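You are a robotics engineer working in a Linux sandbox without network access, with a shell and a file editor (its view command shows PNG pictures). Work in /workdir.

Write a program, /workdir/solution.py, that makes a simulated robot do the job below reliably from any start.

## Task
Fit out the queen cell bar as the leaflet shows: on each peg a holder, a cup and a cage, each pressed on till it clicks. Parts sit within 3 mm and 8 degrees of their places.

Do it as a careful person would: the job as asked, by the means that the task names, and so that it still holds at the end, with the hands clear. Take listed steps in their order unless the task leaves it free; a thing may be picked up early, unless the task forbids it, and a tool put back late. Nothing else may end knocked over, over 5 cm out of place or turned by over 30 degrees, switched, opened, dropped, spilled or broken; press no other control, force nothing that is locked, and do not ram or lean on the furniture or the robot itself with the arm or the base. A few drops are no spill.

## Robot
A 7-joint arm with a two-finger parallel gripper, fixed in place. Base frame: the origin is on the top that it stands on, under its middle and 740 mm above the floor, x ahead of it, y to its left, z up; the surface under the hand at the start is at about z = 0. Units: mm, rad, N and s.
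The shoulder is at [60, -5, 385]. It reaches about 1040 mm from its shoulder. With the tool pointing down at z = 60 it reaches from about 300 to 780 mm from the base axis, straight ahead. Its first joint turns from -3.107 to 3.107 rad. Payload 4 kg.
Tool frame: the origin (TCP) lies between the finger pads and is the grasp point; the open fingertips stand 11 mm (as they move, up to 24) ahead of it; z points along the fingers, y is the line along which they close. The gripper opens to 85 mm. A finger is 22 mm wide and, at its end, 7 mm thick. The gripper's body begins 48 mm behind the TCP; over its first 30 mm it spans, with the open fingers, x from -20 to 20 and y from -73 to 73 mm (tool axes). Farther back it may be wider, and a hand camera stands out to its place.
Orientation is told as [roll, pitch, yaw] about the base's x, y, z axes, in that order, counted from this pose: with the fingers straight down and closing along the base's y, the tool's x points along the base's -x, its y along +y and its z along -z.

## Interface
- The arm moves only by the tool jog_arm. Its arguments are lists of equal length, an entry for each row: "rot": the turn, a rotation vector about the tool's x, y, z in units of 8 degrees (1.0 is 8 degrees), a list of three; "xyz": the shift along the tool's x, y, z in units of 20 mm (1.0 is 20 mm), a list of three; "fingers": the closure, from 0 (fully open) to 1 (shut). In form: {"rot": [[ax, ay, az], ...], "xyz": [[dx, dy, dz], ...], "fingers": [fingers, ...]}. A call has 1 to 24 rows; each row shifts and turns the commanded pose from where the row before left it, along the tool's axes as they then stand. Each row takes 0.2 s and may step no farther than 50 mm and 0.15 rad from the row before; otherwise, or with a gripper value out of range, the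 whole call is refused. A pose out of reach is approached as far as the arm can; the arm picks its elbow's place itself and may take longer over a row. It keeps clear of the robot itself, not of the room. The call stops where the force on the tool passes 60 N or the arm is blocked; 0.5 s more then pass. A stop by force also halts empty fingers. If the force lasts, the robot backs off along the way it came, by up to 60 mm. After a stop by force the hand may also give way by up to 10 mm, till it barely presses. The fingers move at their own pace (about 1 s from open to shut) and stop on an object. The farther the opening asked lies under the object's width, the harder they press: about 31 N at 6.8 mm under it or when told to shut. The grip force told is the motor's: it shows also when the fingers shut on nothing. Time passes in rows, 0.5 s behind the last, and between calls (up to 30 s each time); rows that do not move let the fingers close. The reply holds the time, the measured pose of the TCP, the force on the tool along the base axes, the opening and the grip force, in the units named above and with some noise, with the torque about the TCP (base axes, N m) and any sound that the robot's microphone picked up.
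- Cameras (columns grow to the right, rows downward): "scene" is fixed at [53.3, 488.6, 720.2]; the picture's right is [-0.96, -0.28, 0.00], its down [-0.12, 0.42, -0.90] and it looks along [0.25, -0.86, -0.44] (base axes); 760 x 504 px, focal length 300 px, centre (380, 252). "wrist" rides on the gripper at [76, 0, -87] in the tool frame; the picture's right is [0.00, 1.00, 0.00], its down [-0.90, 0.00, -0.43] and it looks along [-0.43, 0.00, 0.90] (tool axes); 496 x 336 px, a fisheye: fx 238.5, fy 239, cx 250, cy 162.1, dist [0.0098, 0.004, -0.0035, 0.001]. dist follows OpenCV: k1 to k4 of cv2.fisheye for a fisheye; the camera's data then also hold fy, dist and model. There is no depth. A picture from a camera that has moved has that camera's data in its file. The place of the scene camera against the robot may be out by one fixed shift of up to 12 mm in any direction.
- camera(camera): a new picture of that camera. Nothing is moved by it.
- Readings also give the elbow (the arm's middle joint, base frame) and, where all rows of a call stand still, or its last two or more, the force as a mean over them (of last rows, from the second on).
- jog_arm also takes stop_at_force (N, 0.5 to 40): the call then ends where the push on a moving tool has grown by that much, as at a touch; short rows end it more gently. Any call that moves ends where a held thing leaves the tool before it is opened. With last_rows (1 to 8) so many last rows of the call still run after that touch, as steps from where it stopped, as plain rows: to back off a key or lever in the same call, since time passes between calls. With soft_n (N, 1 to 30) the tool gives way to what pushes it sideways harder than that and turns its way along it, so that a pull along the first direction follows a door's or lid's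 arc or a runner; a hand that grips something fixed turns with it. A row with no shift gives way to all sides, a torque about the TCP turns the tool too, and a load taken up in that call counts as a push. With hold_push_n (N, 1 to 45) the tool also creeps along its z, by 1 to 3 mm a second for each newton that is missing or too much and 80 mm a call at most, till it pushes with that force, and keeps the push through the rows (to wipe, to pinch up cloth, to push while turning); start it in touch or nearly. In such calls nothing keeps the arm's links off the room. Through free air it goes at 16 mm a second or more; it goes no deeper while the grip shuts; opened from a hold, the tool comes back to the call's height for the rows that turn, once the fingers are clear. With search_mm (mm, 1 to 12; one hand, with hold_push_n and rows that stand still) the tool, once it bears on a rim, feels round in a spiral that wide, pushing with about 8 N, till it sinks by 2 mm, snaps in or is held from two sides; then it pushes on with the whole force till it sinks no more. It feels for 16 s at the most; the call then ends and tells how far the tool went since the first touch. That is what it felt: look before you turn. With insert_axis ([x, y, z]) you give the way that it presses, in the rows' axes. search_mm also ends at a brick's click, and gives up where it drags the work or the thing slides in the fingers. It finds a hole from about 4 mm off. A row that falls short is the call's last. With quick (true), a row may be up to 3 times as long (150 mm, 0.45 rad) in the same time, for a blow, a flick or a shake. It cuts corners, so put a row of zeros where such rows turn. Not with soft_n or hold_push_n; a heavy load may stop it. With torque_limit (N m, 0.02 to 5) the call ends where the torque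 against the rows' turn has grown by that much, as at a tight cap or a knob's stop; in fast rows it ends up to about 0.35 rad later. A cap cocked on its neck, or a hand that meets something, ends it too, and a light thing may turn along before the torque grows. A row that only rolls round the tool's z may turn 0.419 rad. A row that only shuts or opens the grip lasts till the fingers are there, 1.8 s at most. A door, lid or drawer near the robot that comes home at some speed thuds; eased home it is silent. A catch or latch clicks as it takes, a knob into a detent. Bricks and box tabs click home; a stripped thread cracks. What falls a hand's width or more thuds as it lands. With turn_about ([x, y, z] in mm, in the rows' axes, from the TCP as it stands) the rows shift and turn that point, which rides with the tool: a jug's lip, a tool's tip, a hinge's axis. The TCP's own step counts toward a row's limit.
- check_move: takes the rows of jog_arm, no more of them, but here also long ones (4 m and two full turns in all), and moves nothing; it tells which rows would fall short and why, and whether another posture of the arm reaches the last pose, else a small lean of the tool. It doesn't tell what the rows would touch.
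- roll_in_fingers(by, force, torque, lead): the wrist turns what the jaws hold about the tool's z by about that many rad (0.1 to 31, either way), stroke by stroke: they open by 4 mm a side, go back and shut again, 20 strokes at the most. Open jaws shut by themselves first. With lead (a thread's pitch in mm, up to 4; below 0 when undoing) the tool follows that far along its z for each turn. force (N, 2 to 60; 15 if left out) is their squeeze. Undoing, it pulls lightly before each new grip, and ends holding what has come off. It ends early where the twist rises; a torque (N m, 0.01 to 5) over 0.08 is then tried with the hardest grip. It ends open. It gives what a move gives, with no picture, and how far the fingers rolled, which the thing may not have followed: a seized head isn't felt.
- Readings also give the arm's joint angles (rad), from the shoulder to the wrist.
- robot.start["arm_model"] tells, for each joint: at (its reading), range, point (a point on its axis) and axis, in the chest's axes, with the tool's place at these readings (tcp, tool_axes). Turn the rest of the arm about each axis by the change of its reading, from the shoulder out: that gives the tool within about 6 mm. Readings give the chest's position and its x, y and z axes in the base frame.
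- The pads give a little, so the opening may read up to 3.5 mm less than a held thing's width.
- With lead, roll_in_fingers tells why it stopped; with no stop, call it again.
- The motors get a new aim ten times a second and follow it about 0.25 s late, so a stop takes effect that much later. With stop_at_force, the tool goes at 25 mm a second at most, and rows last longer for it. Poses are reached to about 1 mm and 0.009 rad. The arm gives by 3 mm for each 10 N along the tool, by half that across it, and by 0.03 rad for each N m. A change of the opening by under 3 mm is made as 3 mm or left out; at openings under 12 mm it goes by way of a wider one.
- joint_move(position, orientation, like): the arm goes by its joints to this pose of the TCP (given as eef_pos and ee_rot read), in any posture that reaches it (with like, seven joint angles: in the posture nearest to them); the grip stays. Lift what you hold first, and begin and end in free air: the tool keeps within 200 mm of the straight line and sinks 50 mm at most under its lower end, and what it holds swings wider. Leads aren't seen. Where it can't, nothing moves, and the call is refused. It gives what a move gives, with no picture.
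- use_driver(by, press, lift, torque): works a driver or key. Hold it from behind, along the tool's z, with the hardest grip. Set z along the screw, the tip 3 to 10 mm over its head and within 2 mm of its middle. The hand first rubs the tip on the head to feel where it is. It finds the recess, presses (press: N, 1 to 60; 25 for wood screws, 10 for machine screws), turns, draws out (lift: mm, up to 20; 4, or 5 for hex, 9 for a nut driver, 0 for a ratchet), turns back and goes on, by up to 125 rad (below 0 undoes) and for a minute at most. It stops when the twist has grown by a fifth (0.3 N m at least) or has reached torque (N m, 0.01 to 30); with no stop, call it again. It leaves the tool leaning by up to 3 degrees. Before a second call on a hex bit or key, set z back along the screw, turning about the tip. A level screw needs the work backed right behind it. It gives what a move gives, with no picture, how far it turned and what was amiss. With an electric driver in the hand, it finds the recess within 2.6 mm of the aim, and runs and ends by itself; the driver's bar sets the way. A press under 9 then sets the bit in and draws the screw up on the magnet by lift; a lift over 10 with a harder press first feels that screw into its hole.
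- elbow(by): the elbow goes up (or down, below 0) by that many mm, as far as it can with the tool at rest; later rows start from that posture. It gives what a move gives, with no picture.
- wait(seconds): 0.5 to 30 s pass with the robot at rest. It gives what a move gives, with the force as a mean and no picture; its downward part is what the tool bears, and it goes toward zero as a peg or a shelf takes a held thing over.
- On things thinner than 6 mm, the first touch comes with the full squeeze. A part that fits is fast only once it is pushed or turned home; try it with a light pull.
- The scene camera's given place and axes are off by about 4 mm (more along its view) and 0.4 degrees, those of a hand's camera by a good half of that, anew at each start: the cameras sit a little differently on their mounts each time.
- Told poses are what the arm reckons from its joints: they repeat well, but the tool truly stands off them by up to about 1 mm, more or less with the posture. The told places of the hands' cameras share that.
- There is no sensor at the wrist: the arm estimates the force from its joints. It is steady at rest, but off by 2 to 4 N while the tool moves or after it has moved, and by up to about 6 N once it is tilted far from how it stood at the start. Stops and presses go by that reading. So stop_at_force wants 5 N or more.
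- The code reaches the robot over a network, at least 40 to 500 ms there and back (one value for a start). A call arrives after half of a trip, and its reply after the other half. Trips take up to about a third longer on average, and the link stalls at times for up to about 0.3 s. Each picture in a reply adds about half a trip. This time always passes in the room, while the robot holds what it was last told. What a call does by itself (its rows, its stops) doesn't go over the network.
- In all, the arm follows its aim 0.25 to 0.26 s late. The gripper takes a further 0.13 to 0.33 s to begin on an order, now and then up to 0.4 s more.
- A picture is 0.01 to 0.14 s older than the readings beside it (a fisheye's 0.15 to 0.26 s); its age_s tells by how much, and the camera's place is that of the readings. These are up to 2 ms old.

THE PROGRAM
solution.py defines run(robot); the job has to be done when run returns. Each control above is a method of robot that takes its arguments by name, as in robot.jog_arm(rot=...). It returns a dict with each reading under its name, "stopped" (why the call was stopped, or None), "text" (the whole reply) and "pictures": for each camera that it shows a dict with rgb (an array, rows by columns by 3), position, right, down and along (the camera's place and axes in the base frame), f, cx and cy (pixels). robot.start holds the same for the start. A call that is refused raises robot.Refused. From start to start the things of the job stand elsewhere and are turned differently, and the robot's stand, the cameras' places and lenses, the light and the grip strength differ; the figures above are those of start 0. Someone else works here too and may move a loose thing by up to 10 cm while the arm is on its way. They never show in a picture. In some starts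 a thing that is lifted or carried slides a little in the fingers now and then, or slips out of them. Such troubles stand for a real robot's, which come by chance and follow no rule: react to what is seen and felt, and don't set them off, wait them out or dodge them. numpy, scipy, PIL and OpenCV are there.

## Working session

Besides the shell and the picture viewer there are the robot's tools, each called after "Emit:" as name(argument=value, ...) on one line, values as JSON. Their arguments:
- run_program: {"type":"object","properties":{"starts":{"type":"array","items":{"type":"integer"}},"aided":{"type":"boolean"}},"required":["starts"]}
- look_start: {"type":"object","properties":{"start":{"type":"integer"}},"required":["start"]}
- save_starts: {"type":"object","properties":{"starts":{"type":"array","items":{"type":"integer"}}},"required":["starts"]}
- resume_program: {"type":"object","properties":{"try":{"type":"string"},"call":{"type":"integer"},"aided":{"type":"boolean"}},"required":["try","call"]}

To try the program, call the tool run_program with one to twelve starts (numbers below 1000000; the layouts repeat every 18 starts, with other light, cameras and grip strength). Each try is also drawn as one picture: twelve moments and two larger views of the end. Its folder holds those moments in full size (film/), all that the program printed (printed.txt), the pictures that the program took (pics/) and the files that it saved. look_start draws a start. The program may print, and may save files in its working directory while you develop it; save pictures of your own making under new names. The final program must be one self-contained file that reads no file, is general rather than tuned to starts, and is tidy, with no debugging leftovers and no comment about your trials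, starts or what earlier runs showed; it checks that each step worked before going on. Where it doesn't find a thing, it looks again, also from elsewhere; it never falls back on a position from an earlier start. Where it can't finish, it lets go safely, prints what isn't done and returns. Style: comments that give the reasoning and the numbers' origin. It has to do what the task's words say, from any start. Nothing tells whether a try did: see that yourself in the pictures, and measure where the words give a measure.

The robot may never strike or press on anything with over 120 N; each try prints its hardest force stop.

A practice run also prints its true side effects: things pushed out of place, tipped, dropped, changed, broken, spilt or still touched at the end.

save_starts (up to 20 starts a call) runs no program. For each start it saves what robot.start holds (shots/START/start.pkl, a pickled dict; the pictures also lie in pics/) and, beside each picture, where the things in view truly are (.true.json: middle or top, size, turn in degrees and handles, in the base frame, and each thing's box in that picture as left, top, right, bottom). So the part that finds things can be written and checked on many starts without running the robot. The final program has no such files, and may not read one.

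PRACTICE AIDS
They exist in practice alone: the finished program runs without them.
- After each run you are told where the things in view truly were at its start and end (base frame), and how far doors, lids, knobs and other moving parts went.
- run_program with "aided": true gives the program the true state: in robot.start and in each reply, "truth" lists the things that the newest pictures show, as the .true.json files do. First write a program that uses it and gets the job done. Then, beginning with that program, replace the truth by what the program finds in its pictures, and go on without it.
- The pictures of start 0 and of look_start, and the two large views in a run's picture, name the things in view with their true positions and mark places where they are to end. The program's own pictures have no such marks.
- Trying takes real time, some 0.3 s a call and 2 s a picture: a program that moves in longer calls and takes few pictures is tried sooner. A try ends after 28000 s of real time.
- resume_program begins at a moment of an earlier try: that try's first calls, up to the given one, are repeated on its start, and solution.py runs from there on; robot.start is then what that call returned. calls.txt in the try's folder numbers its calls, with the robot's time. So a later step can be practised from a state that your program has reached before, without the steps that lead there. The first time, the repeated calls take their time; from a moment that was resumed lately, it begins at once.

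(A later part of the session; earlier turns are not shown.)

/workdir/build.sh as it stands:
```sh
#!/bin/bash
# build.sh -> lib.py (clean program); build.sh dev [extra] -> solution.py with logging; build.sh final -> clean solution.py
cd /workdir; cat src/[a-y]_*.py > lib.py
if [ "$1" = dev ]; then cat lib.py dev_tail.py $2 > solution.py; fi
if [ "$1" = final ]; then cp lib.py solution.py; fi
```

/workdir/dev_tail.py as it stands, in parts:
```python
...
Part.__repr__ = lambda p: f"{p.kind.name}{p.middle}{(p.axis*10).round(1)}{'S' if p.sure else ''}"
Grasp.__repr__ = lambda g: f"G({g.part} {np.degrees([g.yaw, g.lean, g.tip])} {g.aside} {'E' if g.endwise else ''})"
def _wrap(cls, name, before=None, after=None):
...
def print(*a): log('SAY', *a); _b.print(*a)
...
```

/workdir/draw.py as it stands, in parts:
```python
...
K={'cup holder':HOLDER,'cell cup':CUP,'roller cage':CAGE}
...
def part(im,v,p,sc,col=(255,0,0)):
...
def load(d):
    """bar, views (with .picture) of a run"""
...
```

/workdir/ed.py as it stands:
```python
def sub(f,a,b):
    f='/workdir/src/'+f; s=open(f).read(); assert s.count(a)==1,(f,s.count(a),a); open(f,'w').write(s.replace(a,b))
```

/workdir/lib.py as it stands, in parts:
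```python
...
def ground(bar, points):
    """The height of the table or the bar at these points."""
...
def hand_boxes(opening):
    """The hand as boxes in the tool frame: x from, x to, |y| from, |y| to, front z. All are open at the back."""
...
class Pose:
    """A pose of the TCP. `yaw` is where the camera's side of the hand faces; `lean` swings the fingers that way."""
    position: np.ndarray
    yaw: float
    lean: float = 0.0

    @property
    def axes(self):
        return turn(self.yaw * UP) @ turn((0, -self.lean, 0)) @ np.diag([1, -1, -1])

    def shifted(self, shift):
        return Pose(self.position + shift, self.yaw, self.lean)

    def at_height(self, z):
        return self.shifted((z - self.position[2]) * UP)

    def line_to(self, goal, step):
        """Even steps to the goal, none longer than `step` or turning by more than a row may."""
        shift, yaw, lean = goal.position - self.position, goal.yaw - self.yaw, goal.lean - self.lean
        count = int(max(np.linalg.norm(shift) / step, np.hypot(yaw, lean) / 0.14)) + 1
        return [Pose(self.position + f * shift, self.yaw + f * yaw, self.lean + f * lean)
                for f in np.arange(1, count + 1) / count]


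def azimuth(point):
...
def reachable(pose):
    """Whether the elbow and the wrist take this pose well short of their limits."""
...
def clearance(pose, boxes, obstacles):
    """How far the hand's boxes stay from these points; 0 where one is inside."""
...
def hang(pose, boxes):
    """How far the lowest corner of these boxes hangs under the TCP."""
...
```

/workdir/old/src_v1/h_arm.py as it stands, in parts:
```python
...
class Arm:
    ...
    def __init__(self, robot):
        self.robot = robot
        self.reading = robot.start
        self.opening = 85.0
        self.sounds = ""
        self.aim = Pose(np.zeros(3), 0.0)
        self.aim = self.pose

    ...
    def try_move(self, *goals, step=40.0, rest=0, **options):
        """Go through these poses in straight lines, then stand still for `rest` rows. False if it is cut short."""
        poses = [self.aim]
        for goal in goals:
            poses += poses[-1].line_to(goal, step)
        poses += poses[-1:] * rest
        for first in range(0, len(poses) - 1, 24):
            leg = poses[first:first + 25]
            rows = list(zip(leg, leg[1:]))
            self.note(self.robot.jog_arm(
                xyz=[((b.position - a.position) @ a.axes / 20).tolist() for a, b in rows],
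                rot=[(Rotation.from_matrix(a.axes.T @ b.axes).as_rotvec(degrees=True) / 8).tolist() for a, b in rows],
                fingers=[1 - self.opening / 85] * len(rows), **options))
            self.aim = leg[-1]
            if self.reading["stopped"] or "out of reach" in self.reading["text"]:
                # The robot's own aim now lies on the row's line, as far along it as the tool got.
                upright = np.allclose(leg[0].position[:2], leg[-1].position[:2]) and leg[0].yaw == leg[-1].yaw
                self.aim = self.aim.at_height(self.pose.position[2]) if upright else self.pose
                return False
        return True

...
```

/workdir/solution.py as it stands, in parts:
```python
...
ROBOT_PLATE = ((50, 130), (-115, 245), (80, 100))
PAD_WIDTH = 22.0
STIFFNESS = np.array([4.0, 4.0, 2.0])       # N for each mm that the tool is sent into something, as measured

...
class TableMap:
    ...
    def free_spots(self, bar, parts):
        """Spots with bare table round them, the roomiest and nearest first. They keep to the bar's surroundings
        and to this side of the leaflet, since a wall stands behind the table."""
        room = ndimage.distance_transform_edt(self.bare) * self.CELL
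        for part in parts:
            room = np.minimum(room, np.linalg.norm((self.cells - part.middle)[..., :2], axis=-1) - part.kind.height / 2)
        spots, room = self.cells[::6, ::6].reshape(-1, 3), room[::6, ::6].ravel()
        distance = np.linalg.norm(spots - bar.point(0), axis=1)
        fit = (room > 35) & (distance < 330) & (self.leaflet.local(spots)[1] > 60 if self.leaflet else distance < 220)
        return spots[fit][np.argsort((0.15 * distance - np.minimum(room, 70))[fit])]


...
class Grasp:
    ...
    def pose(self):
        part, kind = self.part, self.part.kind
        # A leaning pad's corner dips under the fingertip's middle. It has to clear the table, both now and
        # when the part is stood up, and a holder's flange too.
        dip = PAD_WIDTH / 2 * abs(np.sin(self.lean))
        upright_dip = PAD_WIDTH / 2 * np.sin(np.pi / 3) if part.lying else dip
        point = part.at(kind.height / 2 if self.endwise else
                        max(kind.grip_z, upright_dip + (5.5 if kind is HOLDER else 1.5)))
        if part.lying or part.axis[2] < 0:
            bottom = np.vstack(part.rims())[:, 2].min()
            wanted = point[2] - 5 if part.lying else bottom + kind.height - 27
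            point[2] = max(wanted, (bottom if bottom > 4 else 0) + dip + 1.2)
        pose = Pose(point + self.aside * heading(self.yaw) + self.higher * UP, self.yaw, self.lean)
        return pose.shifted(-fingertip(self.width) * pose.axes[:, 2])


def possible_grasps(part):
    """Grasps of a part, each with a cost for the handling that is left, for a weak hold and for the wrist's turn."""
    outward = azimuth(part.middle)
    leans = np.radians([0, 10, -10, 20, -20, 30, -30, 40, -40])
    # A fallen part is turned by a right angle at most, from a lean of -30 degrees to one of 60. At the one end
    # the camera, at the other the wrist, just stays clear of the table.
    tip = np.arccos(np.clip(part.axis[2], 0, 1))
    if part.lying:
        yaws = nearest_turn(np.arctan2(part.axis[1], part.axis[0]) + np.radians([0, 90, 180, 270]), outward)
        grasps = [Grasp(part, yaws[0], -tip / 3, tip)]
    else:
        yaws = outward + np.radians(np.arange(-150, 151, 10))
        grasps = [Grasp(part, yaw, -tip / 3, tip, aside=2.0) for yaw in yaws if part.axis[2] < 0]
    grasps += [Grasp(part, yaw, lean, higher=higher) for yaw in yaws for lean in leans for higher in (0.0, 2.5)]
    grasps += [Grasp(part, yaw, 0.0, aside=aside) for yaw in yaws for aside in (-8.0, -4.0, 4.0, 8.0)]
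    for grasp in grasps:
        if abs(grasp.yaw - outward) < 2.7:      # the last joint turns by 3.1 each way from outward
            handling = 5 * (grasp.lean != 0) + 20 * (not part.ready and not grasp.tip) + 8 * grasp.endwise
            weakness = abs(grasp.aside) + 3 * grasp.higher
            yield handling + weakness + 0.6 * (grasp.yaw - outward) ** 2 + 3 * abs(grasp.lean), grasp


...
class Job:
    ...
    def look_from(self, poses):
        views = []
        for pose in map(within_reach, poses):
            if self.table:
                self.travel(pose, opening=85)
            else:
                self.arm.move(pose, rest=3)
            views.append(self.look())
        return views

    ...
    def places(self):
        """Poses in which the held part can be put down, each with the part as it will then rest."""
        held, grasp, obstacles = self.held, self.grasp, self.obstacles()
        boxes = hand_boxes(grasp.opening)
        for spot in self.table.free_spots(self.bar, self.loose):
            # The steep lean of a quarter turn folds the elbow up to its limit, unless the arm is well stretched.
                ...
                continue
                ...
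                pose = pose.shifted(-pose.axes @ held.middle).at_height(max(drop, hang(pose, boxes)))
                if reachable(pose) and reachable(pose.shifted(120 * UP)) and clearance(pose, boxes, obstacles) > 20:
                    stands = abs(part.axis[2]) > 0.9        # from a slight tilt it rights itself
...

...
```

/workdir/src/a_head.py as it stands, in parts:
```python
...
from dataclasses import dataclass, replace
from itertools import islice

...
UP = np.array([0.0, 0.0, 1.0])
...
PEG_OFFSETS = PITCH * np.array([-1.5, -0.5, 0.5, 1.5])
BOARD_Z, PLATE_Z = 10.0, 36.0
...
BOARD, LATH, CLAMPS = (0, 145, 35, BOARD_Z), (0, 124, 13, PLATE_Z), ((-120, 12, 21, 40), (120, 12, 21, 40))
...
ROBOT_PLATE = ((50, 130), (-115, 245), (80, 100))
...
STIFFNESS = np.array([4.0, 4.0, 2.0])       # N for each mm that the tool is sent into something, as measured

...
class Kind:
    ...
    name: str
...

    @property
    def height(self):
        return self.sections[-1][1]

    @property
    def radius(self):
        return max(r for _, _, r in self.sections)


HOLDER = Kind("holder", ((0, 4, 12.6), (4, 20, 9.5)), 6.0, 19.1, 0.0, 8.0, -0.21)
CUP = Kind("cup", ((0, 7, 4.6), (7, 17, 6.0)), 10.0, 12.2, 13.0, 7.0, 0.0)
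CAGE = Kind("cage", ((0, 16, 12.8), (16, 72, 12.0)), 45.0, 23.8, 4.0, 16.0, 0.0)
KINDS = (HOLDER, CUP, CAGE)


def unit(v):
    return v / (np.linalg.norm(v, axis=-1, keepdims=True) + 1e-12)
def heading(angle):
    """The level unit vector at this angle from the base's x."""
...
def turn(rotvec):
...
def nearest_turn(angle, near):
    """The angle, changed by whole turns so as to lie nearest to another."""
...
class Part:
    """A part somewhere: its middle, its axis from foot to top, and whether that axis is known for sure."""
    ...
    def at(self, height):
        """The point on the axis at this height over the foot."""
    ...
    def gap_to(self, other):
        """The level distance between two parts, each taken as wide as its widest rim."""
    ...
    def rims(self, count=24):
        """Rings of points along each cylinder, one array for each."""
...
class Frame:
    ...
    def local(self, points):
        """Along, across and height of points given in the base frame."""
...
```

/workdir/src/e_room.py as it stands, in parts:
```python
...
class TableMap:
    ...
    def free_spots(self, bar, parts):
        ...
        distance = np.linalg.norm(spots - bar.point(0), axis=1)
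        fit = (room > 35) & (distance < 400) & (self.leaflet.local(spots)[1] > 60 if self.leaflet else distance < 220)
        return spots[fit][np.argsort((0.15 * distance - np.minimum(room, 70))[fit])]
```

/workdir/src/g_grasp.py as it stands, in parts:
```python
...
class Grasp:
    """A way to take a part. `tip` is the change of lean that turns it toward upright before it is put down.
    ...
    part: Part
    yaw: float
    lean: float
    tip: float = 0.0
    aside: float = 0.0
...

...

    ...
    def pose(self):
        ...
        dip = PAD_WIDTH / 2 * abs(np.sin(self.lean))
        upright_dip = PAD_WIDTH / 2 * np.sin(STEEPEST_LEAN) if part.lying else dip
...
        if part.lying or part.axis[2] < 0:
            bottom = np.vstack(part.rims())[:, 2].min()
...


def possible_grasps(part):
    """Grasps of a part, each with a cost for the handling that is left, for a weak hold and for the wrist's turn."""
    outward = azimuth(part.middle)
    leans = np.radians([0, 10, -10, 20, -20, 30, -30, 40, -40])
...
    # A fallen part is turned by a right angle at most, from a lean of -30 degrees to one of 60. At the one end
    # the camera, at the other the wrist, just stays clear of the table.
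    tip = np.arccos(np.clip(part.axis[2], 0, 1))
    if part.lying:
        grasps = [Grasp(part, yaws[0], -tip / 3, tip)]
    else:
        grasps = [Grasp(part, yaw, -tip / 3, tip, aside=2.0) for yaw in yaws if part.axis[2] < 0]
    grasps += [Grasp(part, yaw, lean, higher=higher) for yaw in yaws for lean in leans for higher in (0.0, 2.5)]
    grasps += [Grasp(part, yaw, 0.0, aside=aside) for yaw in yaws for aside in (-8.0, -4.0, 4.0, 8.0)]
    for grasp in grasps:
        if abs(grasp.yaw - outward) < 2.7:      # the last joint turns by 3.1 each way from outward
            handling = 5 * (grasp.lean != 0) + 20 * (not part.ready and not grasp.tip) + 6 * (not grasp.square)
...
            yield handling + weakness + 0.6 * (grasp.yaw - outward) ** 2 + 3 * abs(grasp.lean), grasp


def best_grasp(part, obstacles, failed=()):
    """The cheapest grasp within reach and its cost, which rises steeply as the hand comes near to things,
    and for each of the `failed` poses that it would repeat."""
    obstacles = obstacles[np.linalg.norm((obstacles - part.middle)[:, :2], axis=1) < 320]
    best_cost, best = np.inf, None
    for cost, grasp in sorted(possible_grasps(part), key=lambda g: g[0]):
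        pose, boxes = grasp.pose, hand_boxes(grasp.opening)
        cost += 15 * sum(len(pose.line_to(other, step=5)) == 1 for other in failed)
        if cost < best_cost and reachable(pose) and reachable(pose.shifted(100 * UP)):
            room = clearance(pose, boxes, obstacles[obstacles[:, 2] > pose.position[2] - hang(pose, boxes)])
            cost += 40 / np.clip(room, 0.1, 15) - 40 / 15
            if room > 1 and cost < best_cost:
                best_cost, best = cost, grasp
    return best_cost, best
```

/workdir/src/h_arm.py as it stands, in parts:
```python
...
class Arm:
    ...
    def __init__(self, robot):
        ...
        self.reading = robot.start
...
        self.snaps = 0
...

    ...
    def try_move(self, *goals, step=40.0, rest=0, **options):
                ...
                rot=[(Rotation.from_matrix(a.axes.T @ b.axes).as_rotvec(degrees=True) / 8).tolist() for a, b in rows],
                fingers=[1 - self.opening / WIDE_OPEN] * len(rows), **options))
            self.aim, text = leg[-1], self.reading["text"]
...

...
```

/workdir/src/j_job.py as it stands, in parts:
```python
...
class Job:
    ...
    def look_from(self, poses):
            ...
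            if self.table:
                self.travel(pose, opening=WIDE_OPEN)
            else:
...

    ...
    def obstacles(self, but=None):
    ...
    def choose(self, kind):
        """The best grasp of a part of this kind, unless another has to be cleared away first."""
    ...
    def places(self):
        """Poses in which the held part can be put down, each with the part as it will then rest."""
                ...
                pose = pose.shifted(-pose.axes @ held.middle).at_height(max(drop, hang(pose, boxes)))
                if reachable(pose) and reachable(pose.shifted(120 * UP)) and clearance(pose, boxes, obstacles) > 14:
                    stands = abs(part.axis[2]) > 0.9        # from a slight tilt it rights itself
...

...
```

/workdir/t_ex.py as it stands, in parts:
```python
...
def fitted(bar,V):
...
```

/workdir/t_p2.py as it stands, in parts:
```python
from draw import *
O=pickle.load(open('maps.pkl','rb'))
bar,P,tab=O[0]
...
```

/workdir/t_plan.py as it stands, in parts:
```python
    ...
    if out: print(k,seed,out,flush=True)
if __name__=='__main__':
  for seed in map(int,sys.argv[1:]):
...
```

View /workdir/tmp/m.png

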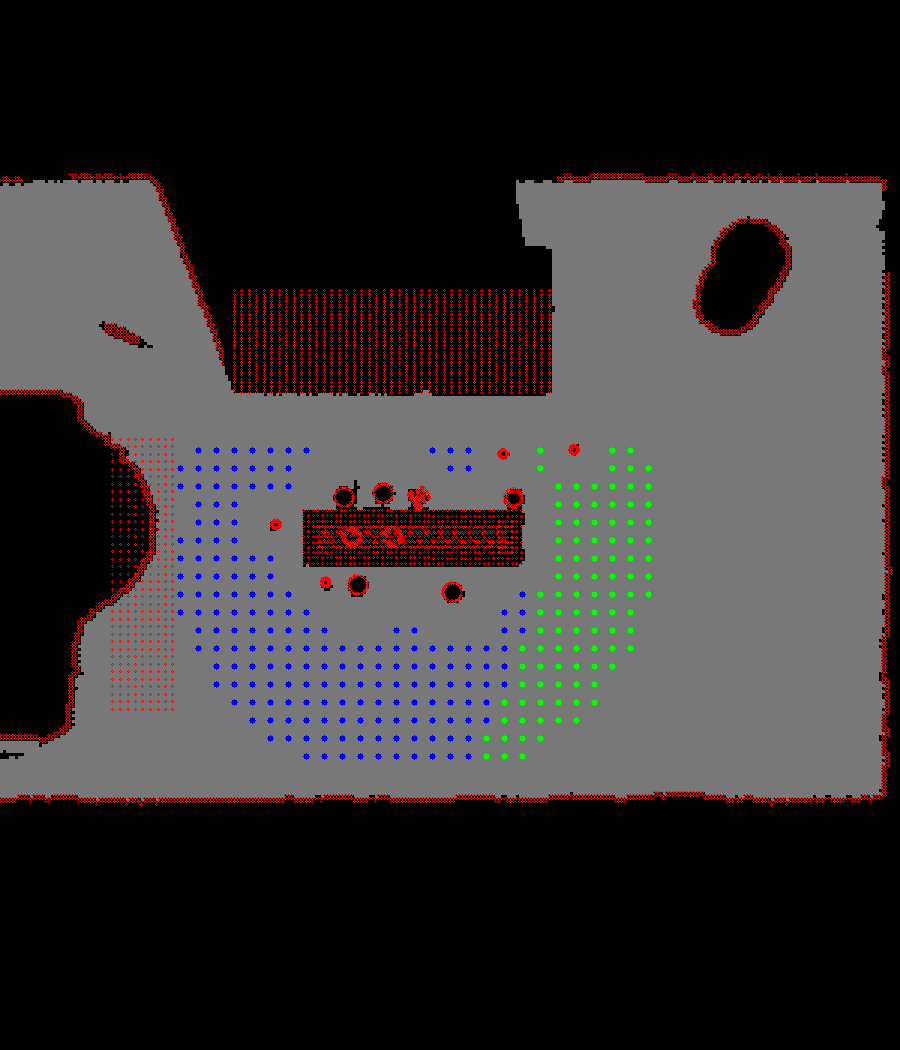

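```bash
cd /workdir && cat > tmp/e.py <<'E'
import sys; sys.path.insert(0,'.')
from ed import sub
sub('e_room.py','(distance < 330)','(distance < 400)')
sub('j_job.py','clearance(pose, boxes, obstacles) > 20','clearance(pose, boxes, obstacles) > 14')
sub('g_grasp.py','''    @property
    def endwise(self):
        return abs(heading(self.yaw + np.pi / 2) @ self.part.axis) > 0.7

    @property
    def width(self):
        return self.part.kind.height if self.endwise else self.part.kind.grip_width

    @property
    def opening(self):
        """6 mm of room on each side: thrice the error of a part's place."""
        return max(self.width, 2 * self.part.kind.radius) + 12
''','''    @property
    def square(self):
        """Whether the fingers close at right angles to the part's axis."""
        return abs(heading(self.yaw + np.pi / 2) @ self.part.axis) < 0.15

    @property
    def width(self):
        if self.square:
            return self.part.kind.grip_width
        return np.ptp(np.vstack(self.part.rims()) @ heading(self.yaw + np.pi / 2))

    @property
    def opening(self):
        """6 mm of room on each side: thrice the error of a part's place."""
        return min(max(self.width, 2 * self.part.kind.radius) + 12, WIDE_OPEN)
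''')
sub('g_grasp.py','''        point = part.at(kind.height / 2 if self.endwise else
                        max(kind.grip_z, upright_dip + (5.5 if kind is HOLDER else 1.5)))
''','''        height = max(kind.grip_z, upright_dip + (5.5 if kind is HOLDER else 1.5))
        point = part.at(height if self.square else kind.height / 2)
''')
sub('g_grasp.py','''np.sin(np.pi / 3) if part.lying''','''np.sin(STEEPEST_LEAN) if part.lying''')
sub('g_grasp.py','''    # A fallen part is turned by a right angle at most, from a lean of -30 degrees to one of 60. At the one end
    # the camera, at the other the wrist, just stays clear of the table.
    tip = np.arccos(np.clip(part.axis[2], 0, 1))
    if part.lying:
        yaws = nearest_turn(np.arctan2(part.axis[1], part.axis[0]) + np.radians([0, 90, 180, 270]), outward)
        grasps = [Grasp(part, yaws[0], -tip / 3, tip)]
    else:
        yaws = outward + np.radians(np.arange(-150, 151, 10))
''','''    along = np.arctan2(part.axis[1], part.axis[0]) if part.lying else outward
    yaws = nearest_turn(along + np.radians(np.arange(0, 360, 10)), outward)
    # A fallen part is turned by a right angle at most, from a lean of -30 degrees to one of 60. At the one end
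    # the camera, at the other the wrist, just stays clear of the table.
    tip = np.arccos(np.clip(part.axis[2], 0, 1))
    if part.lying:
        grasps = [Grasp(part, yaws[0], -tip / 3, tip)]
    else:
''')
sub('g_grasp.py',''' + 20 * (not part.ready and not grasp.tip) + 8 * grasp.endwise
            weakness = abs(grasp.aside) + 3 * grasp.higher
''',''' + 20 * (not part.ready and not grasp.tip) + 6 * (not grasp.square)
            weakness = abs(grasp.aside) + 3 * grasp.higher + 0.5 * (grasp.width - part.kind.grip_width)
''')
sub('a_head.py','''PAD_WIDTH = 22.0
''','''PAD_WIDTH, WIDE_OPEN = 22.0, 85.0
STEEPEST_LEAN = np.radians(60)              # with the fingertips on the table, the wrist then just clears it
''')
sub('h_arm.py','self.opening = 85.0','self.opening = WIDE_OPEN')
import re
for f,a,b in (('h_arm.py','self.opening / 85','self.opening / WIDE_OPEN'),('j_job.py','opening=85','opening=WIDE_OPEN')):
    s=open('src/'+f).read(); open('src/'+f,'w').write(s.replace(a,b))
E
python tmp/e.py && ./build.sh && cat > t_drop.py <<'E'
"""planner Monte Carlo with one dropped part per kind"""
from draw import *
import sys,time
O=pickle.load(open('maps.pkl','rb'))
def dropped(rng,j,kind):
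    bar=j.bar
    while True:
        c=bar.point(rng.uniform(-150,150),rng.normal(0,60),10)
        u=rng.random(); ax=unit(heading(rng.uniform(0,6.3))+kind.lying_slope*UP) if u<.75 or kind is CAGE else (UP if u<.85 else -UP)
        p=Part(kind,c,ax,True); R=np.vstack(p.rims()); a,cc,_=bar.local(R)
        g=np.max([h*((abs(a-m)<l)&(abs(cc)<w)) for m,l,w,h in (BOARD,LATH,*CLAMPS)],axis=0); g0=ground(bar,c)
        if g.max()>g0 or g0>10: continue
        p=replace(p,middle=c+(g0-R[:,2].min())*UP)
        if j.table.leaflet.local(R)[1].min()<0: continue
        if all(p.gap_to(q)>0 for q in j.loose): return p
def trial(k,seed):
    rng=np.random.default_rng([k,seed]); bar,P,tab=O[k]
    P=[replace(p,kind={K.name:K for K in KINDS}[p.kind.name]) for p in P]
    j=Job.__new__(Job); j.bar,j.table,j.loose,j.fitted,j.failed=bar,tab,P,[],[]
    for kind in KINDS:
        j.loose=[p for p in j.loose if p.kind is not kind]; out=[]
        seats=[Part(kind,bar.point(peg,0,PLATE_Z+kind.seat_z+kind.height/2),UP) for peg in PEG_OFFSETS]; j.fitted+=seats[:3]
        d=dropped(rng,j,kind); j.loose.append(d); res='LOOP'
        for n in range(10):
            try: g=j.choose(kind)
            except Trouble: res='FAIL'; break
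            j.loose.remove(g.part); pose=g.pose; ob=j.obstacles(); b=hand_boxes(g.opening)
            room=clearance(pose,b,ob[ob[:,2]>pose.position[2]-hang(pose,b)])
            out.append(f"{'' if g.part.kind is kind else '*'}r{room:.0f}a{g.aside:.0f}l{np.degrees(g.lean):.0f}{'T' if g.tip else ''}{'' if g.square else 'w%.0f'%g.width}")
            if g.direct and g.part.kind is kind: res='ok'; break
            j.grasp=g; j.held=Part(g.part.kind,(g.part.middle-pose.position)@pose.axes,g.part.axis@pose.axes,True)
            opts=[(best_grasp(p,ob)[0]+.05*r,p) for r,(q,p) in enumerate(islice(j.places(),20))]
            if not opts: res='NOPLACE'; break
            if len(opts)<8: out.append(f'few{len(opts)}')
            j.loose.append(min(opts,key=lambda o:o[0])[1])
        print(k,seed,res,kind.name,np.array(bar.local(d.middle)).round(),(d.axis@turn(bar.yaw*UP)).round(1),*out,flush=True)
        j.loose=[p for p in j.loose if p.kind is not kind]; j.fitted.append(seats[3])
if __name__=='__main__':
  for seed in map(int,sys.argv[1:]):
    for k in O: trial(k,seed)
E
(OMP_NUM_THREADS=1 timeout 500 python t_drop.py 1 2 3 4 > tmp/p1.txt 2>&1 &  OMP_NUM_THREADS=1 timeout 500 python t_drop.py 11 12 13 14 > tmp/p2.txt 2>&1; wait); cat tmp/p1.txt tmp/p2.txt | awk '{print $3,$4}' | sort | uniq -c;  cat tmp/p1.txt tmp/p2.txt | grep -E "FAIL|LOOP|NOPL|few|Error" | cut -c1-200
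```

```text
      1 FAIL cup
     38 ok cage
     37 ok cup
     38 ok holder
7 11 FAIL cup [-66. -24.  16.] [0.1 1.  0. ]
```

```bash
cd /workdir && python - <<'E'
s=open('src/g_grasp.py').read()
i=s.index('def possible_grasps')
s=s[:i]+'''def possible_grasps(part):
    """Grasps of a part, each with a cost for the wrist's turn, for the handling that is left and for a weak hold."""
    outward = azimuth(part.middle)
    along = np.arctan2(part.axis[1], part.axis[0]) if part.lying else outward
    leans = np.radians([0, 10, -10, 20, -20, 30, -30, 40, -40])
    variants = [*product(leans, [0], [0, 2.5]), *product(leans[:3], [4, -4, 8, -8], [0])]
    for degrees in range(0, 360, 10):
        plain = Grasp(part, nearest_turn(along + np.radians(degrees), outward))
        if abs(plain.yaw - outward) > 2.7:      # the last joint turns by 3.1 each way from outward
            continue
        cost = 0.6 * (plain.yaw - outward) ** 2 + 6 * (not plain.square) + 0.5 * (plain.width - part.kind.grip_width)
        if degrees == 0 if part.lying else part.axis[2] < 0:
            # A fallen part is turned by a right angle at most: from a lean of -30 degrees, where the camera just
            # clears the table, to the steepest lean the other way.
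            tip = np.arccos(max(part.axis[2], 0))
            yield cost + 5 + tip, replace(plain, lean=-tip / 3, tip=tip, aside=0 if part.lying else 2)
        for lean, aside, higher in variants:
            yield (cost + 20 * (not part.ready) + 5 * (lean != 0) + 3 * abs(lean) + abs(aside) + 3 * higher,
                   replace(plain, lean=lean, aside=aside, higher=higher))


def best_grasp(part, obstacles, failed=()):
    """The cheapest grasp within reach and its cost, which rises steeply as the hand comes near to things,
    and for each of the `failed` poses that it would repeat."""
    obstacles = obstacles[np.linalg.norm((obstacles - part.middle)[:, :2], axis=1) < 320]
    best_cost, best = np.inf, None
    for cost, grasp in sorted(possible_grasps(part), key=lambda option: option[0]):
        if cost > best_cost:
            break
        pose, boxes = grasp.pose, hand_boxes(grasp.opening)
        if reachable(pose) and reachable(pose.shifted(100 * UP)):
            room = clearance(pose, boxes, obstacles[obstacles[:, 2] > pose.position[2] - hang(pose, boxes)])
            repeats = sum(len(pose.line_to(other, step=5)) == 1 for other in failed)
            cost += 40 / np.clip(room, 0.1, 15) - 40 / 15 + 15 * repeats
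            if room > 1 and cost < best_cost:
                best_cost, best = cost, grasp
    return best_cost, best
'''
s=s.replace("    lean: float\n    tip","    lean: float = 0.0\n    tip")
open('src/g_grasp.py','w').write(s)
from ed import sub
sub('a_head.py','import islice','import islice, product')
E
sed -i "s/{'E' if g.endwise else ''}/{g.higher} {'' if g.square else 'W%.0f' % g.width}/" dev_tail.py; ./build.sh
(OMP_NUM_THREADS=1 timeout 400 python t_drop.py 1 2 3 4 5 6 > tmp/p1.txt 2>&1 &  OMP_NUM_THREADS=1 timeout 400 python t_drop.py 11 12 13 14 15 16 > tmp/p2.txt 2>&1; wait); cat tmp/p1.txt tmp/p2.txt | awk '{print $3,$4}' | sort | uniq -c;  cat tmp/p1.txt tmp/p2.txt | grep -E "FAIL|LOOP|NOPL|few|Error" | cut -c1-200; cat tmp/p1.txt | grep w | head -30
```

```text
      2 FAIL cage
      1 FAIL cup
    214 ok cage
    215 ok cup
    216 ok holder
15 2 FAIL cage [-36.  52.  13.] [ 1.  -0.1  0. ]
1 4 FAIL cage [-64. -31.  23.] [1.  0.1 0. ]
5 6 FAIL cup [102. -22.  18.] [0. 0. 1.]
1 1 ok cup [136. -31.  16.] [-0.9 -0.5  0. ] r4a8l0w20 r15a0l-30T r23a0l0
2 1 ok cup [-137.   62.    6.] [-0.2 -1.   0. ] r12a0l-40w13 r45a0l0 r37a0l-30T r59a0l0
2 1 ok cage [-105.   77.   13.] [-0.2 -1.   0. ] r8a4l0w37 r38a0l-30T r100a0l0
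3 1 ok holder [-74. -31.  21.] [-0.3  0.9 -0.2] r6a-8l0w28 r33a0l-30T r22a0l0
3 1 ok cup [-48. -33.  16.] [0.6 0.8 0. ] r9a0l10w19 r36a0l-30T r22a0l0
4 1 ok holder [   5. -120.   11.] [ 0.3 -0.9 -0.2] r3a0l0w27 r23a0l-30T r54a0l0
4 1 ok cup [97. 47.  6.] [-0.7 -0.7  0. ] r4a4l0w20 r22a0l-30T r55a0l0
5 1 ok cup [11. 21. 16.] [0.9 0.4 0. ] r5a8l-10w20 r33a0l-30T r100a0l0
6 1 ok cup [-141.   23.   16.] [-0.5 -0.8  0. ] r3a-8l0w20 r61a0l-30T r55a0l0
6 1 ok cage [47. 59. 13.] [1.  0.1 0. ] r10a0l-20w72 r68a0l-30T r100a0l0
8 1 ok cup [108.  55.   6.] [-0.4 -0.9  0. ] r8a0l0w16 r23a0l0 r21a0l-30T r100a0l0
10 1 ok cup [-94.  58.   6.] [ 1.  -0.1  0. ] r9a0l0w17 r23a0l-30T r52a0l0
13 1 ok cup [132. -29.  16.] [-0.9 -0.5  0. ] r4a8l0w19 r59a0l-30T r80a0l0
16 1 ok holder [124. -56.  11.] [ 0.5  0.8 -0.2] r1a8l-10w29 r24a0l-30T r52a0l0
16 1 ok cup [22. 60.  6.] [0.8 0.6 0. ] r12a0l0w20 r24a0l-30T r100a0l0
16 1 ok cage [30. 61. 13.] [-1.   0.3  0. ] r12a0l-40w72 r27a0l-30T r100a0l0
17 1 ok holder [47. 28. 21.] [ 0.8 -0.6 -0.2] r8a8l0w29 r45a0l-30T r34a0l0
17 1 ok cup [ 11. -27.  16.] [-0.9  0.3  0. ] r7a-4l10w20 r39a0l-30T r35a0l0
0 2 ok holder [-115.  -58.   11.] [-0.7  0.7 -0.2] r6a0l0w30 r23a0l-30T r88a0l0
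1 2 ok cup [48. 55.  6.] [ 1.  -0.1  0. ] r5a4l0w20 r32a0l-30T r23a0l0
2 2 ok holder [105.  51.  11.] [-0.7 -0.7 -0.2] r7a-4l0w30 r15a0l-30T r54a0l0
3 2 ok holder [-55. -30.  21.] [ 0.7 -0.6 -0.2] r8a-8l0w30 r33a0l-30T r22a0l0
3 2 ok cage [45. 59. 13.] [-1.  -0.2  0. ] r14a0l-20w75 r59a0l-30T r64a0l0
4 2 ok holder [-44. -49.  11.] [-0.7  0.6 -0.2] r7a4l0w30 r22a0l-30T r54a0l0
6 2 ok cage [-139.  -86.   13.] [-0.3 -1.   0. ] r20a0l40w65 r53a0l-30T r100a0l0
8 2 ok holder [-25.  30.  21.] [-0.6 -0.8 -0.2] r6a0l-10w30 r64a0l-30T r80a0l0
8 2 ok cup [ -39. -124.    6.] [ 1.  -0.1  0. ] r6a-8l10w13 r25a0l-30T r100a0l0
9 2 ok cup [-115.  -87.    6.] [0.8 0.6 0. ] r6a-8l10w16 r47a0l-30T r25a0l0
9 2 ok cage [ 55. -60.  13.] [-1.   0.2  0. ] r8a4l-10w65 r45a0l-30T r65a0l0
10 2 ok cup [-82. -32.  16.] [0.6 0.8 0. ] r6a4l0w19 r29a0l-30T r52a0l0
```

```bash
cd /workdir && OMP_NUM_THREADS=1 timeout 300 python t_plan.py 0 && ./build.sh dev x16.py
```

```text
10 0 ['ho[660. -18.] r8.3 a4 h0 l0']
14 0 ['cu[320.  -1.] r20.5 a4 h0 l0']
```

Emit:
run_program(starts=[11,17,3,6,8,15], aided=true)

```text
start 11: the program ran to its end; ended at 1797 s after 766 calls; force stops 0; side effects: none; picture: runs/029_start11/film.png
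truly, at the start (base frame, mm): cup holder middle [584.0, -38.0, 10.0], turned 100.0 degrees; cell cup middle [571.0, -96.0, 9.0], turned -145.0 degrees; roller cage middle [410.0, -44.0, 36.0], turned -92.0 degrees; cup holder middle [516.0, -121.0, 10.0], turned 103.0 degrees; cell cup middle [334.0, 75.0, 9.0], turned 157.0 degrees; roller cage middle [503.0, 88.0, 36.0], turned 50.0 degrees; cup holder middle [452.0, -125.0, 10.0], turned 160.0 degrees; cell cup middle [268.0, -2.0, 9.0], turned -145.0 degrees; roller cage middle [377.0, 79.0, 36.0], turned -4.0 degrees; cup holder middle [444.0, 107.0, 10.0], turned -91.0 degrees; cell cup middle [665.0, -101.0, 9.0], turned -9.0 degrees; roller cage middle [358.0, -39.0, 36.0], turned -34.0 degrees; cell bar leaflet middle [423.0, -272.0, 133.0], turned -180.0 degrees; grafting tool middle [49.0, -260.0, 4.0], turned -156.0 degrees
truly, at the end (base frame, mm): roller cage middle [423.0, 15.0, 76.0], turned -87.0 degrees; roller cage middle [477.0, 15.0, 76.0], turned 43.0 degrees; roller cage middle [369.0, 15.0, 76.0], turned -3.0 degrees; roller cage middle [531.0, 15.0, 76.0], turned -76.0 degrees; cell bar leaflet middle [420.0, -273.0, 133.0], turned -180.0 degrees
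a part has slipped from the fingers; looking again
the holder has slid in the fingers; looking again
the holder has slid in the fingers; looking again
the holder is not between the fingers; looking again
something is in the way where the holder was to be put down; looking again
something is in the way where the holder was to be put down
a part has slipped from the fingers
a part has slipped from the fingers; looking again
a part has slipped from the fingers; looking again
a part has slipped from the fingers; looking again
a part has slipped from the fingers; looking again
4 of 4 holders are on
4 of 4 cups are on
4 of 4 cages are on

start 17: the program ran to its end; ended at 1181 s after 521 calls; force stops 0; side effects: none; picture: runs/029_start17/film.png
truly, at the start (base frame, mm): cup holder middle [543.0, 271.0, 10.0], turned -170.0 degrees; cell cup middle [433.0, 175.0, 9.0], turned 137.0 degrees; roller cage middle [523.0, 193.0, 36.0], turned 114.0 degrees; cup holder middle [606.0, -25.0, 10.0], turned 28.0 degrees; cell cup middle [268.0, 92.0, 9.0], turned -40.0 degrees; roller cage middle [339.0, 202.0, 36.0], turned -28.0 degrees; cup holder middle [678.0, 31.0, 10.0], turned -80.0 degrees; cell cup middle [389.0, -56.0, 9.0], turned 8.0 degrees; roller cage middle [387.0, 187.0, 36.0], turned -97.0 degrees; cup holder middle [690.0, 93.0, 10.0], turned -64.0 degrees; cell cup middle [460.0, 235.0, 9.0], turned -2.0 degrees; roller cage middle [375.0, 60.0, 36.0], turned 120.0 degrees; cell bar leaflet middle [535.0, -213.0, 133.0], turned -174.0 degrees
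truly, at the end (base frame, mm): roller cage middle [473.0, 115.0, 76.0], turned 91.0 degrees; roller cage middle [527.0, 115.0, 76.0], turned -44.0 degrees; roller cage middle [581.0, 115.0, 76.0], turned 168.0 degrees; roller cage middle [419.0, 115.0, 76.0], turned 109.0 degrees; cell bar leaflet middle [536.0, -216.0, 133.0], turned -175.0 degrees
a part has slipped from the fingers; looking again
the fingers met something on the way to the holder; looking again
a part has slipped from the fingers; looking again
a part has slipped from the fingers; looking again
4 of 4 holders are on
4 of 4 cups are on
4 of 4 cages are on

start 3: the program ran to its end; ended at 892 s after 447 calls; force stops 0; side effects: none; picture: runs/029_start3/film.png
truly, at the start (base frame, mm): cup holder middle [215.0, 515.0, 10.0], turned 63.0 degrees; cell cup middle [501.0, 555.0, 9.0], turned -147.0 degrees; roller cage middle [280.0, 541.0, 36.0], turned 97.0 degrees; cup holder middle [530.0, 531.0, 10.0], turned 130.0 degrees; cell cup middle [299.0, 315.0, 9.0], turned 12.0 degrees; roller cage middle [264.0, 226.0, 36.0], turned 15.0 degrees; cup holder middle [397.0, 401.0, 10.0], turned 175.0 degrees; cell cup middle [333.0, 558.0, 9.0], turned -81.0 degrees; roller cage middle [163.0, 207.0, 36.0], turned 77.0 degrees; cup holder middle [435.0, 545.0, 10.0], turned -23.0 degrees; cell cup middle [225.0, 191.0, 9.0], turned -92.0 degrees; roller cage middle [415.0, 346.0, 36.0], turned 173.0 degrees; cell bar leaflet middle [595.0, 252.0, 133.0], turned -135.0 degrees
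truly, at the end (base frame, mm): roller cage middle [327.0, 419.0, 76.0], turned 74.0 degrees; roller cage middle [289.0, 380.0, 76.0], turned 12.0 degrees; roller cage middle [365.0, 457.0, 76.0], turned 69.0 degrees; roller cage middle [250.0, 342.0, 76.0], turned 169.0 degrees; cell bar leaflet middle [595.0, 252.0, 133.0], turned -135.0 degrees
a part has slipped from the fingers; looking again
a part has slipped from the fingers; looking again
a part has slipped from the fingers; looking again
4 of 4 holders are on
4 of 4 cups are on
4 of 4 cages are on

start 6: the program ran to its end; ended at 1402 s after 591 calls; force stops 0; side effects: none; picture: runs/029_start6/film.png
truly, at the start (base frame, mm): cup holder middle [695.0, 38.0, 10.0], turned -175.0 degrees; cell cup middle [573.0, -118.0, 9.0], turned -81.0 degrees; roller cage middle [435.0, 120.0, 36.0], turned -97.0 degrees; cup holder middle [540.0, -14.0, 10.0], turned 128.0 degrees; cell cup middle [408.0, 12.0, 9.0], turned -28.0 degrees; roller cage middle [207.0, 2.0, 36.0], turned 85.0 degrees; cup holder middle [742.0, -114.0, 10.0], turned 133.0 degrees; cell cup middle [689.0, 128.0, 9.0], turned -3.0 degrees; roller cage middle [506.0, 119.0, 36.0], turned -46.0 degrees; cup holder middle [630.0, -62.0, 10.0], turned -170.0 degrees; cell cup middle [465.0, -36.0, 9.0], turned -32.0 degrees; roller cage middle [290.0, 7.0, 36.0], turned 30.0 degrees; cell bar leaflet middle [486.0, -294.0, 133.0], turned -180.0 degrees; bee candy tin middle [870.0, -250.0, 30.0], turned 168.0 degrees
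truly, at the end (base frame, mm): roller cage middle [423.0, 65.0, 76.0], turned -114.0 degrees; roller cage middle [531.0, 65.0, 76.0], turned -66.0 degrees; roller cage middle [369.0, 65.0, 76.0], turned -62.0 degrees; roller cage middle [477.0, 65.0, 76.0], turned 26.0 degrees; cell bar leaflet middle [486.0, -294.0, 133.0], turned -180.0 degrees
the holder is not between the fingers; looking again
a part has slipped from the fingers; looking again
a part has slipped from the fingers; looking again
a part has slipped from the fingers; looking again
a part has slipped from the fingers; looking again
4 of 4 holders are on
4 of 4 cups are on
4 of 4 cages are on

start 8: the program ran to its end; ended at 964 s after 514 calls; force stops 0; side effects: none; picture: runs/029_start8/film.png
truly, at the start (base frame, mm): cup holder middle [549.0, -100.0, 10.0], turned -21.0 degrees; cell cup middle [753.0, -72.0, 9.0], turned -164.0 degrees; roller cage middle [303.0, -3.0, 36.0], turned 166.0 degrees; cup holder middle [492.0, -49.0, 10.0], turned 112.0 degrees; cell cup middle [501.0, -164.0, 9.0], turned -96.0 degrees; roller cage middle [441.0, 128.0, 36.0], turned 106.0 degrees; cup holder middle [581.0, 120.0, 10.0], turned 39.0 degrees; cell cup middle [291.0, -44.0, 9.0], turned 176.0 degrees; roller cage middle [483.0, -118.0, 36.0], turned -178.0 degrees; cup holder middle [574.0, -171.0, 10.0], turned -18.0 degrees; cell cup middle [207.0, -140.0, 9.0], turned -131.0 degrees; roller cage middle [370.0, 63.0, 36.0], turned -67.0 degrees; cell bar leaflet middle [553.0, -306.0, 133.0], turned -178.0 degrees
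truly, at the end (base frame, mm): roller cage middle [527.0, 15.0, 76.0], turned -155.0 degrees; roller cage middle [419.0, 15.0, 76.0], turned 88.0 degrees; roller cage middle [581.0, 15.0, 76.0], turned 23.0 degrees; roller cage middle [473.0, 15.0, 76.0], turned -68.0 degrees; cell bar leaflet middle [553.0, -306.0, 133.0], turned -178.0 degrees
a part has slipped from the fingers; looking again
a part has slipped from the fingers; looking again
a part has slipped from the fingers; looking again
4 of 4 holders are on
4 of 4 cups are on
4 of 4 cages are on

start 15: the program ran to its end; ended at 892 s after 466 calls; force stops 0; side effects: none; picture: runs/029_start15/film.png
truly, at the start (base frame, mm): cup holder middle [557.0, 481.0, 10.0], turned -71.0 degrees; cell cup middle [252.0, 257.0, 9.0], turned 136.0 degrees; roller cage middle [363.0, 176.0, 36.0], turned -165.0 degrees; cup holder middle [629.0, 424.0, 10.0], turned 117.0 degrees; cell cup middle [275.0, 281.0, 9.0], turned 41.0 degrees; roller cage middle [170.0, 86.0, 36.0], turned 165.0 degrees; cup holder middle [540.0, 335.0, 10.0], turned -127.0 degrees; cell cup middle [464.0, 399.0, 9.0], turned 35.0 degrees; roller cage middle [295.0, 79.0, 36.0], turned -84.0 degrees; cup holder middle [442.0, 216.0, 10.0], turned -130.0 degrees; cell cup middle [587.0, 284.0, 9.0], turned 129.0 degrees; roller cage middle [444.0, 141.0, 36.0], turned -59.0 degrees; cell bar leaflet middle [640.0, 99.0, 133.0], turned -143.0 degrees
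truly, at the end (base frame, mm): roller cage middle [359.0, 239.0, 76.0], turned -101.0 degrees; roller cage middle [436.0, 316.0, 76.0], turned -149.0 degrees; roller cage middle [397.0, 277.0, 76.0], turned -59.0 degrees; roller cage middle [321.0, 201.0, 76.0], turned -41.0 degrees; cell bar leaflet middle [640.0, 99.0, 133.0], turned -143.0 degrees
a part has slipped from the fingers; looking again
a part has slipped from the fingers; looking again
a part has slipped from the fingers; looking again
4 of 4 holders are on
4 of 4 cups are on
4 of 4 cages are on
```

```bash
cd /workdir; grep -n -E "DROP|TAKE|EXAMINED|PUT|SAY|PRESSED" runs/029_start11/log.txt | cut -c1-130 | sed -n 5,80p
```

```text
78:TAKE G(holder[ 516.7 -120.5   10. ][ 0.  0. 10.]S [-14.8   0.    0. ] 0 0 )
89:DROP holder [476.3, 16.0, 116.7]
90:SAY a part has slipped from the fingers; looking again
114:EXAMINED holder[436.9 -67.7  11.3][ 3.8  9.  -2.1]S
115:TAKE G(holder[583.8 -36.7  10. ][ 0.  0. 10.]S [-84.   0.   0.] 0 0 )
130:SAY the holder has slid in the fingers; looking again
136:PUT holder[452.  188.   10.1][ 0.  0. 10.]
161:EXAMINED holder[451. 188.  10.][ 0.  0. 10.]S
162:TAKE G(holder[451. 188.  10.][ 0.  0. 10.]S [25.7  0.   0. ] 0 0 )
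175:SAY the holder has slid in the fingers; looking again
181:PUT holder[ 500.  -100.    10.1][ 0.  0. 10.]
206:EXAMINED holder[500. -99.  10.][ 0.  0. 10.]S
207:TAKE G(holder[500. -99.  10.][ 0.  0. 10.]S [-12.7   0.    0. ] 0 0 )
214:SAY the holder is not between the fingers; looking again
239:EXAMINED holder[ 413.1 -142.6   10. ][ 0.  0. 10.]S
240:TAKE G(holder[ 413.1 -142.6   10. ][ 0.  0. 10.]S [68.  0.  0.] 0 0 )
262:PRESSED holder 1 [ 0.8 -0.1  0.1]
265:TAKE G(holder[436.9 -67.7  11.3][ 3.8  9.  -2.1]S [-23.1 -20.    0. ] 0 0 W24)
279:PUT holder[596.  140.   11.3][ 2.6  9.5 -2. ]
288:EXAMINED holder[594.  142.   11.3][ 2.5  9.5 -2.1]S
289:TAKE G(holder[594.  142.   11.3][ 2.5  9.5 -2.1]S [ 75.4 -30.   90. ] 0 0.0 )
305:SAY something is in the way where the holder was to be put down; looking again
313:SAY something is in the way where the holder was to be put down
315:SAY a part has slipped from the fingers
342:EXAMINED holder[778.4  91.7  11.4][-9.3 -3.  -2.1]S
343:TAKE G(holder[778.4  91.7  11.4][-9.3 -3.  -2.1]S [17.7 10.   0. ] 0 0 )
359:PUT holder[452.  188.   11.3][ 5.6  8.1 -2.1]
368:EXAMINED holder[449.5 186.5  11.1][ 5.9  7.8 -2.1]S
369:TAKE G(holder[449.5 186.5  11.1][ 5.9  7.8 -2.1]S [ 53.1 -30.   90. ] 0 0.0 )
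386:PUT holder[572.  236.   12.4][ 0.  0. 10.]
398:EXAMINED holder[574. 238.  10.][ 0.  0. 10.]S
399:TAKE G(holder[574. 238.  10.][ 0.  0. 10.]S [24.8  0.   0. ] 0 0 )
410:SAY a part has slipped from the fingers; looking again
434:EXAMINED holder[506.8 100.4  11.5][-5.9 -7.9 -1.4]S
435:TAKE G(holder[506.8 100.4  11.5][-5.9 -7.9 -1.4]S [ 43.1 -10.    0. ] 8 0 W25)
451:PUT holder[404.  188.   11.6][ 9.8  1.5 -1.4]
461:EXAMINED holder[405.  189.5  11.3][ 9.7  1.6 -2.1]S
462:TAKE G(holder[405.  189.5  11.3][ 9.7  1.6 -2.1]S [  9.2 -30.   90. ] 0 0.0 )
482:PUT holder[572.  236.   12.4][ 0.  0. 10.]
494:EXAMINED holder[567. 237.  10.][ 0.  0. 10.]S
495:TAKE G(holder[567. 237.  10.][ 0.  0. 10.]S [25.1  0.   0. ] 0 0 )
518:PRESSED holder 1 [ 0.3 -0.4 -0. ]
521:TAKE G(cup[ 665.3 -100.6    8.5][ 0.  0. 10.]S [-9.4  0.   0. ] 0 0 )
532:SAY a part has slipped from the fingers; looking again
556:EXAMINED cup[662.4 -98.    8.5][ 0.  0. 10.]S
557:TAKE G(cup[571.3 -95.9   8.5][ 0.  0. 10.]S [-10.6   0.    0. ] 0 0 )
575:PRESSED cup 1 [-0.4 -0.2  0. ]
578:TAKE G(cup[662.4 -98.    8.5][ 0.  0. 10.]S [-9.2  0.   0. ] 0 0 )
589:DROP cup [508.8, -25.5, 119.1]
590:SAY a part has slipped from the fingers; looking again
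614:EXAMINED cup[590.3 -77.3   8.5][ -0.  -0. -10.]S
615:TAKE G(cup[333.4  75.8   8.5][ 0.  0. 10.]S [5.5 0.  0. ] 0 0 )
636:PRESSED cup 1 [-0.8 -0.3  0.1]
639:TAKE G(cup[266.4  -1.5   8.5][ 0.  0. 10.]S [  9.6 -10.    0. ] 0 0 )
653:PUT cup[ 500.  -100.     8.5][ 0.  0. 10.]S
654:TAKE G(cup[ 500.  -100.     8.5][ 0.  0. 10.]S [-2.8  0.   0. ] 0 0 )
674:PRESSED cup 1 [-0.3 -0.5  0. ]
677:TAKE G(cup[590.3 -77.3   8.5][ -0.  -0. -10.]S [ -8.3 -30.   90. ] 2 0.0 )
693:PUT cup[572. 236.   6.][ 9.1  4.2 -0. ]
703:EXAMINED cup[575.5 233.5   6.4][ 9.1  4.1 -0.7]S
704:TAKE G(cup[575.5 233.5   6.4][ 9.1  4.1 -0.7]S [24.6  0.   0. ] 0 0 )
718:PUT cup[ 500.  -100.     6.6][ 9.7 -2.2 -0.8]
727:EXAMINED cup[500.5 -99.5   5.9][ 9.7 -2.3  0.7]S
728:TAKE G(cup[500.5 -99.5   5.9][ 9.7 -2.3  0.7]S [-13.1 -28.6  85.9] 0 0.0 )
745:PUT cup[572.  236.    8.5][ 0.  0. 10.]
755:EXAMINED cup[569.  237.    8.5][ 0.  0. 10.]S
756:TAKE G(cup[569.  237.    8.5][ 0.  0. 10.]S [25.  0.  0.] 0 0 )
777:PRESSED cup 1 [ 0.  -0.1  0.1]
787:EXAMINED cage[490.8  82.4  36. ][ 0.  0. 10.]S
788:TAKE G(cage[376.6  79.5  36. ][ 0.  0. 10.]S [14.1  0.   0. ] 0 0 )
799:DROP cage [368.2, 14.4, 153.8]
800:SAY a part has slipped from the fingers; looking again
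843:PRESSED cage 1 [ 0.5 -0.2 -0.3]
846:TAKE G(cage[410.4 -43.3  36. ][ 0.  0. 10.]S [-7.  0.  0.] 0 0 )
867:PRESSED cage 1 [ 1.  -0.  -0.3]
870:TAKE G(cage[490.8  82.4  36. ][ 0.  0. 10.]S [10.8  0.   0. ] 0 0 )
```

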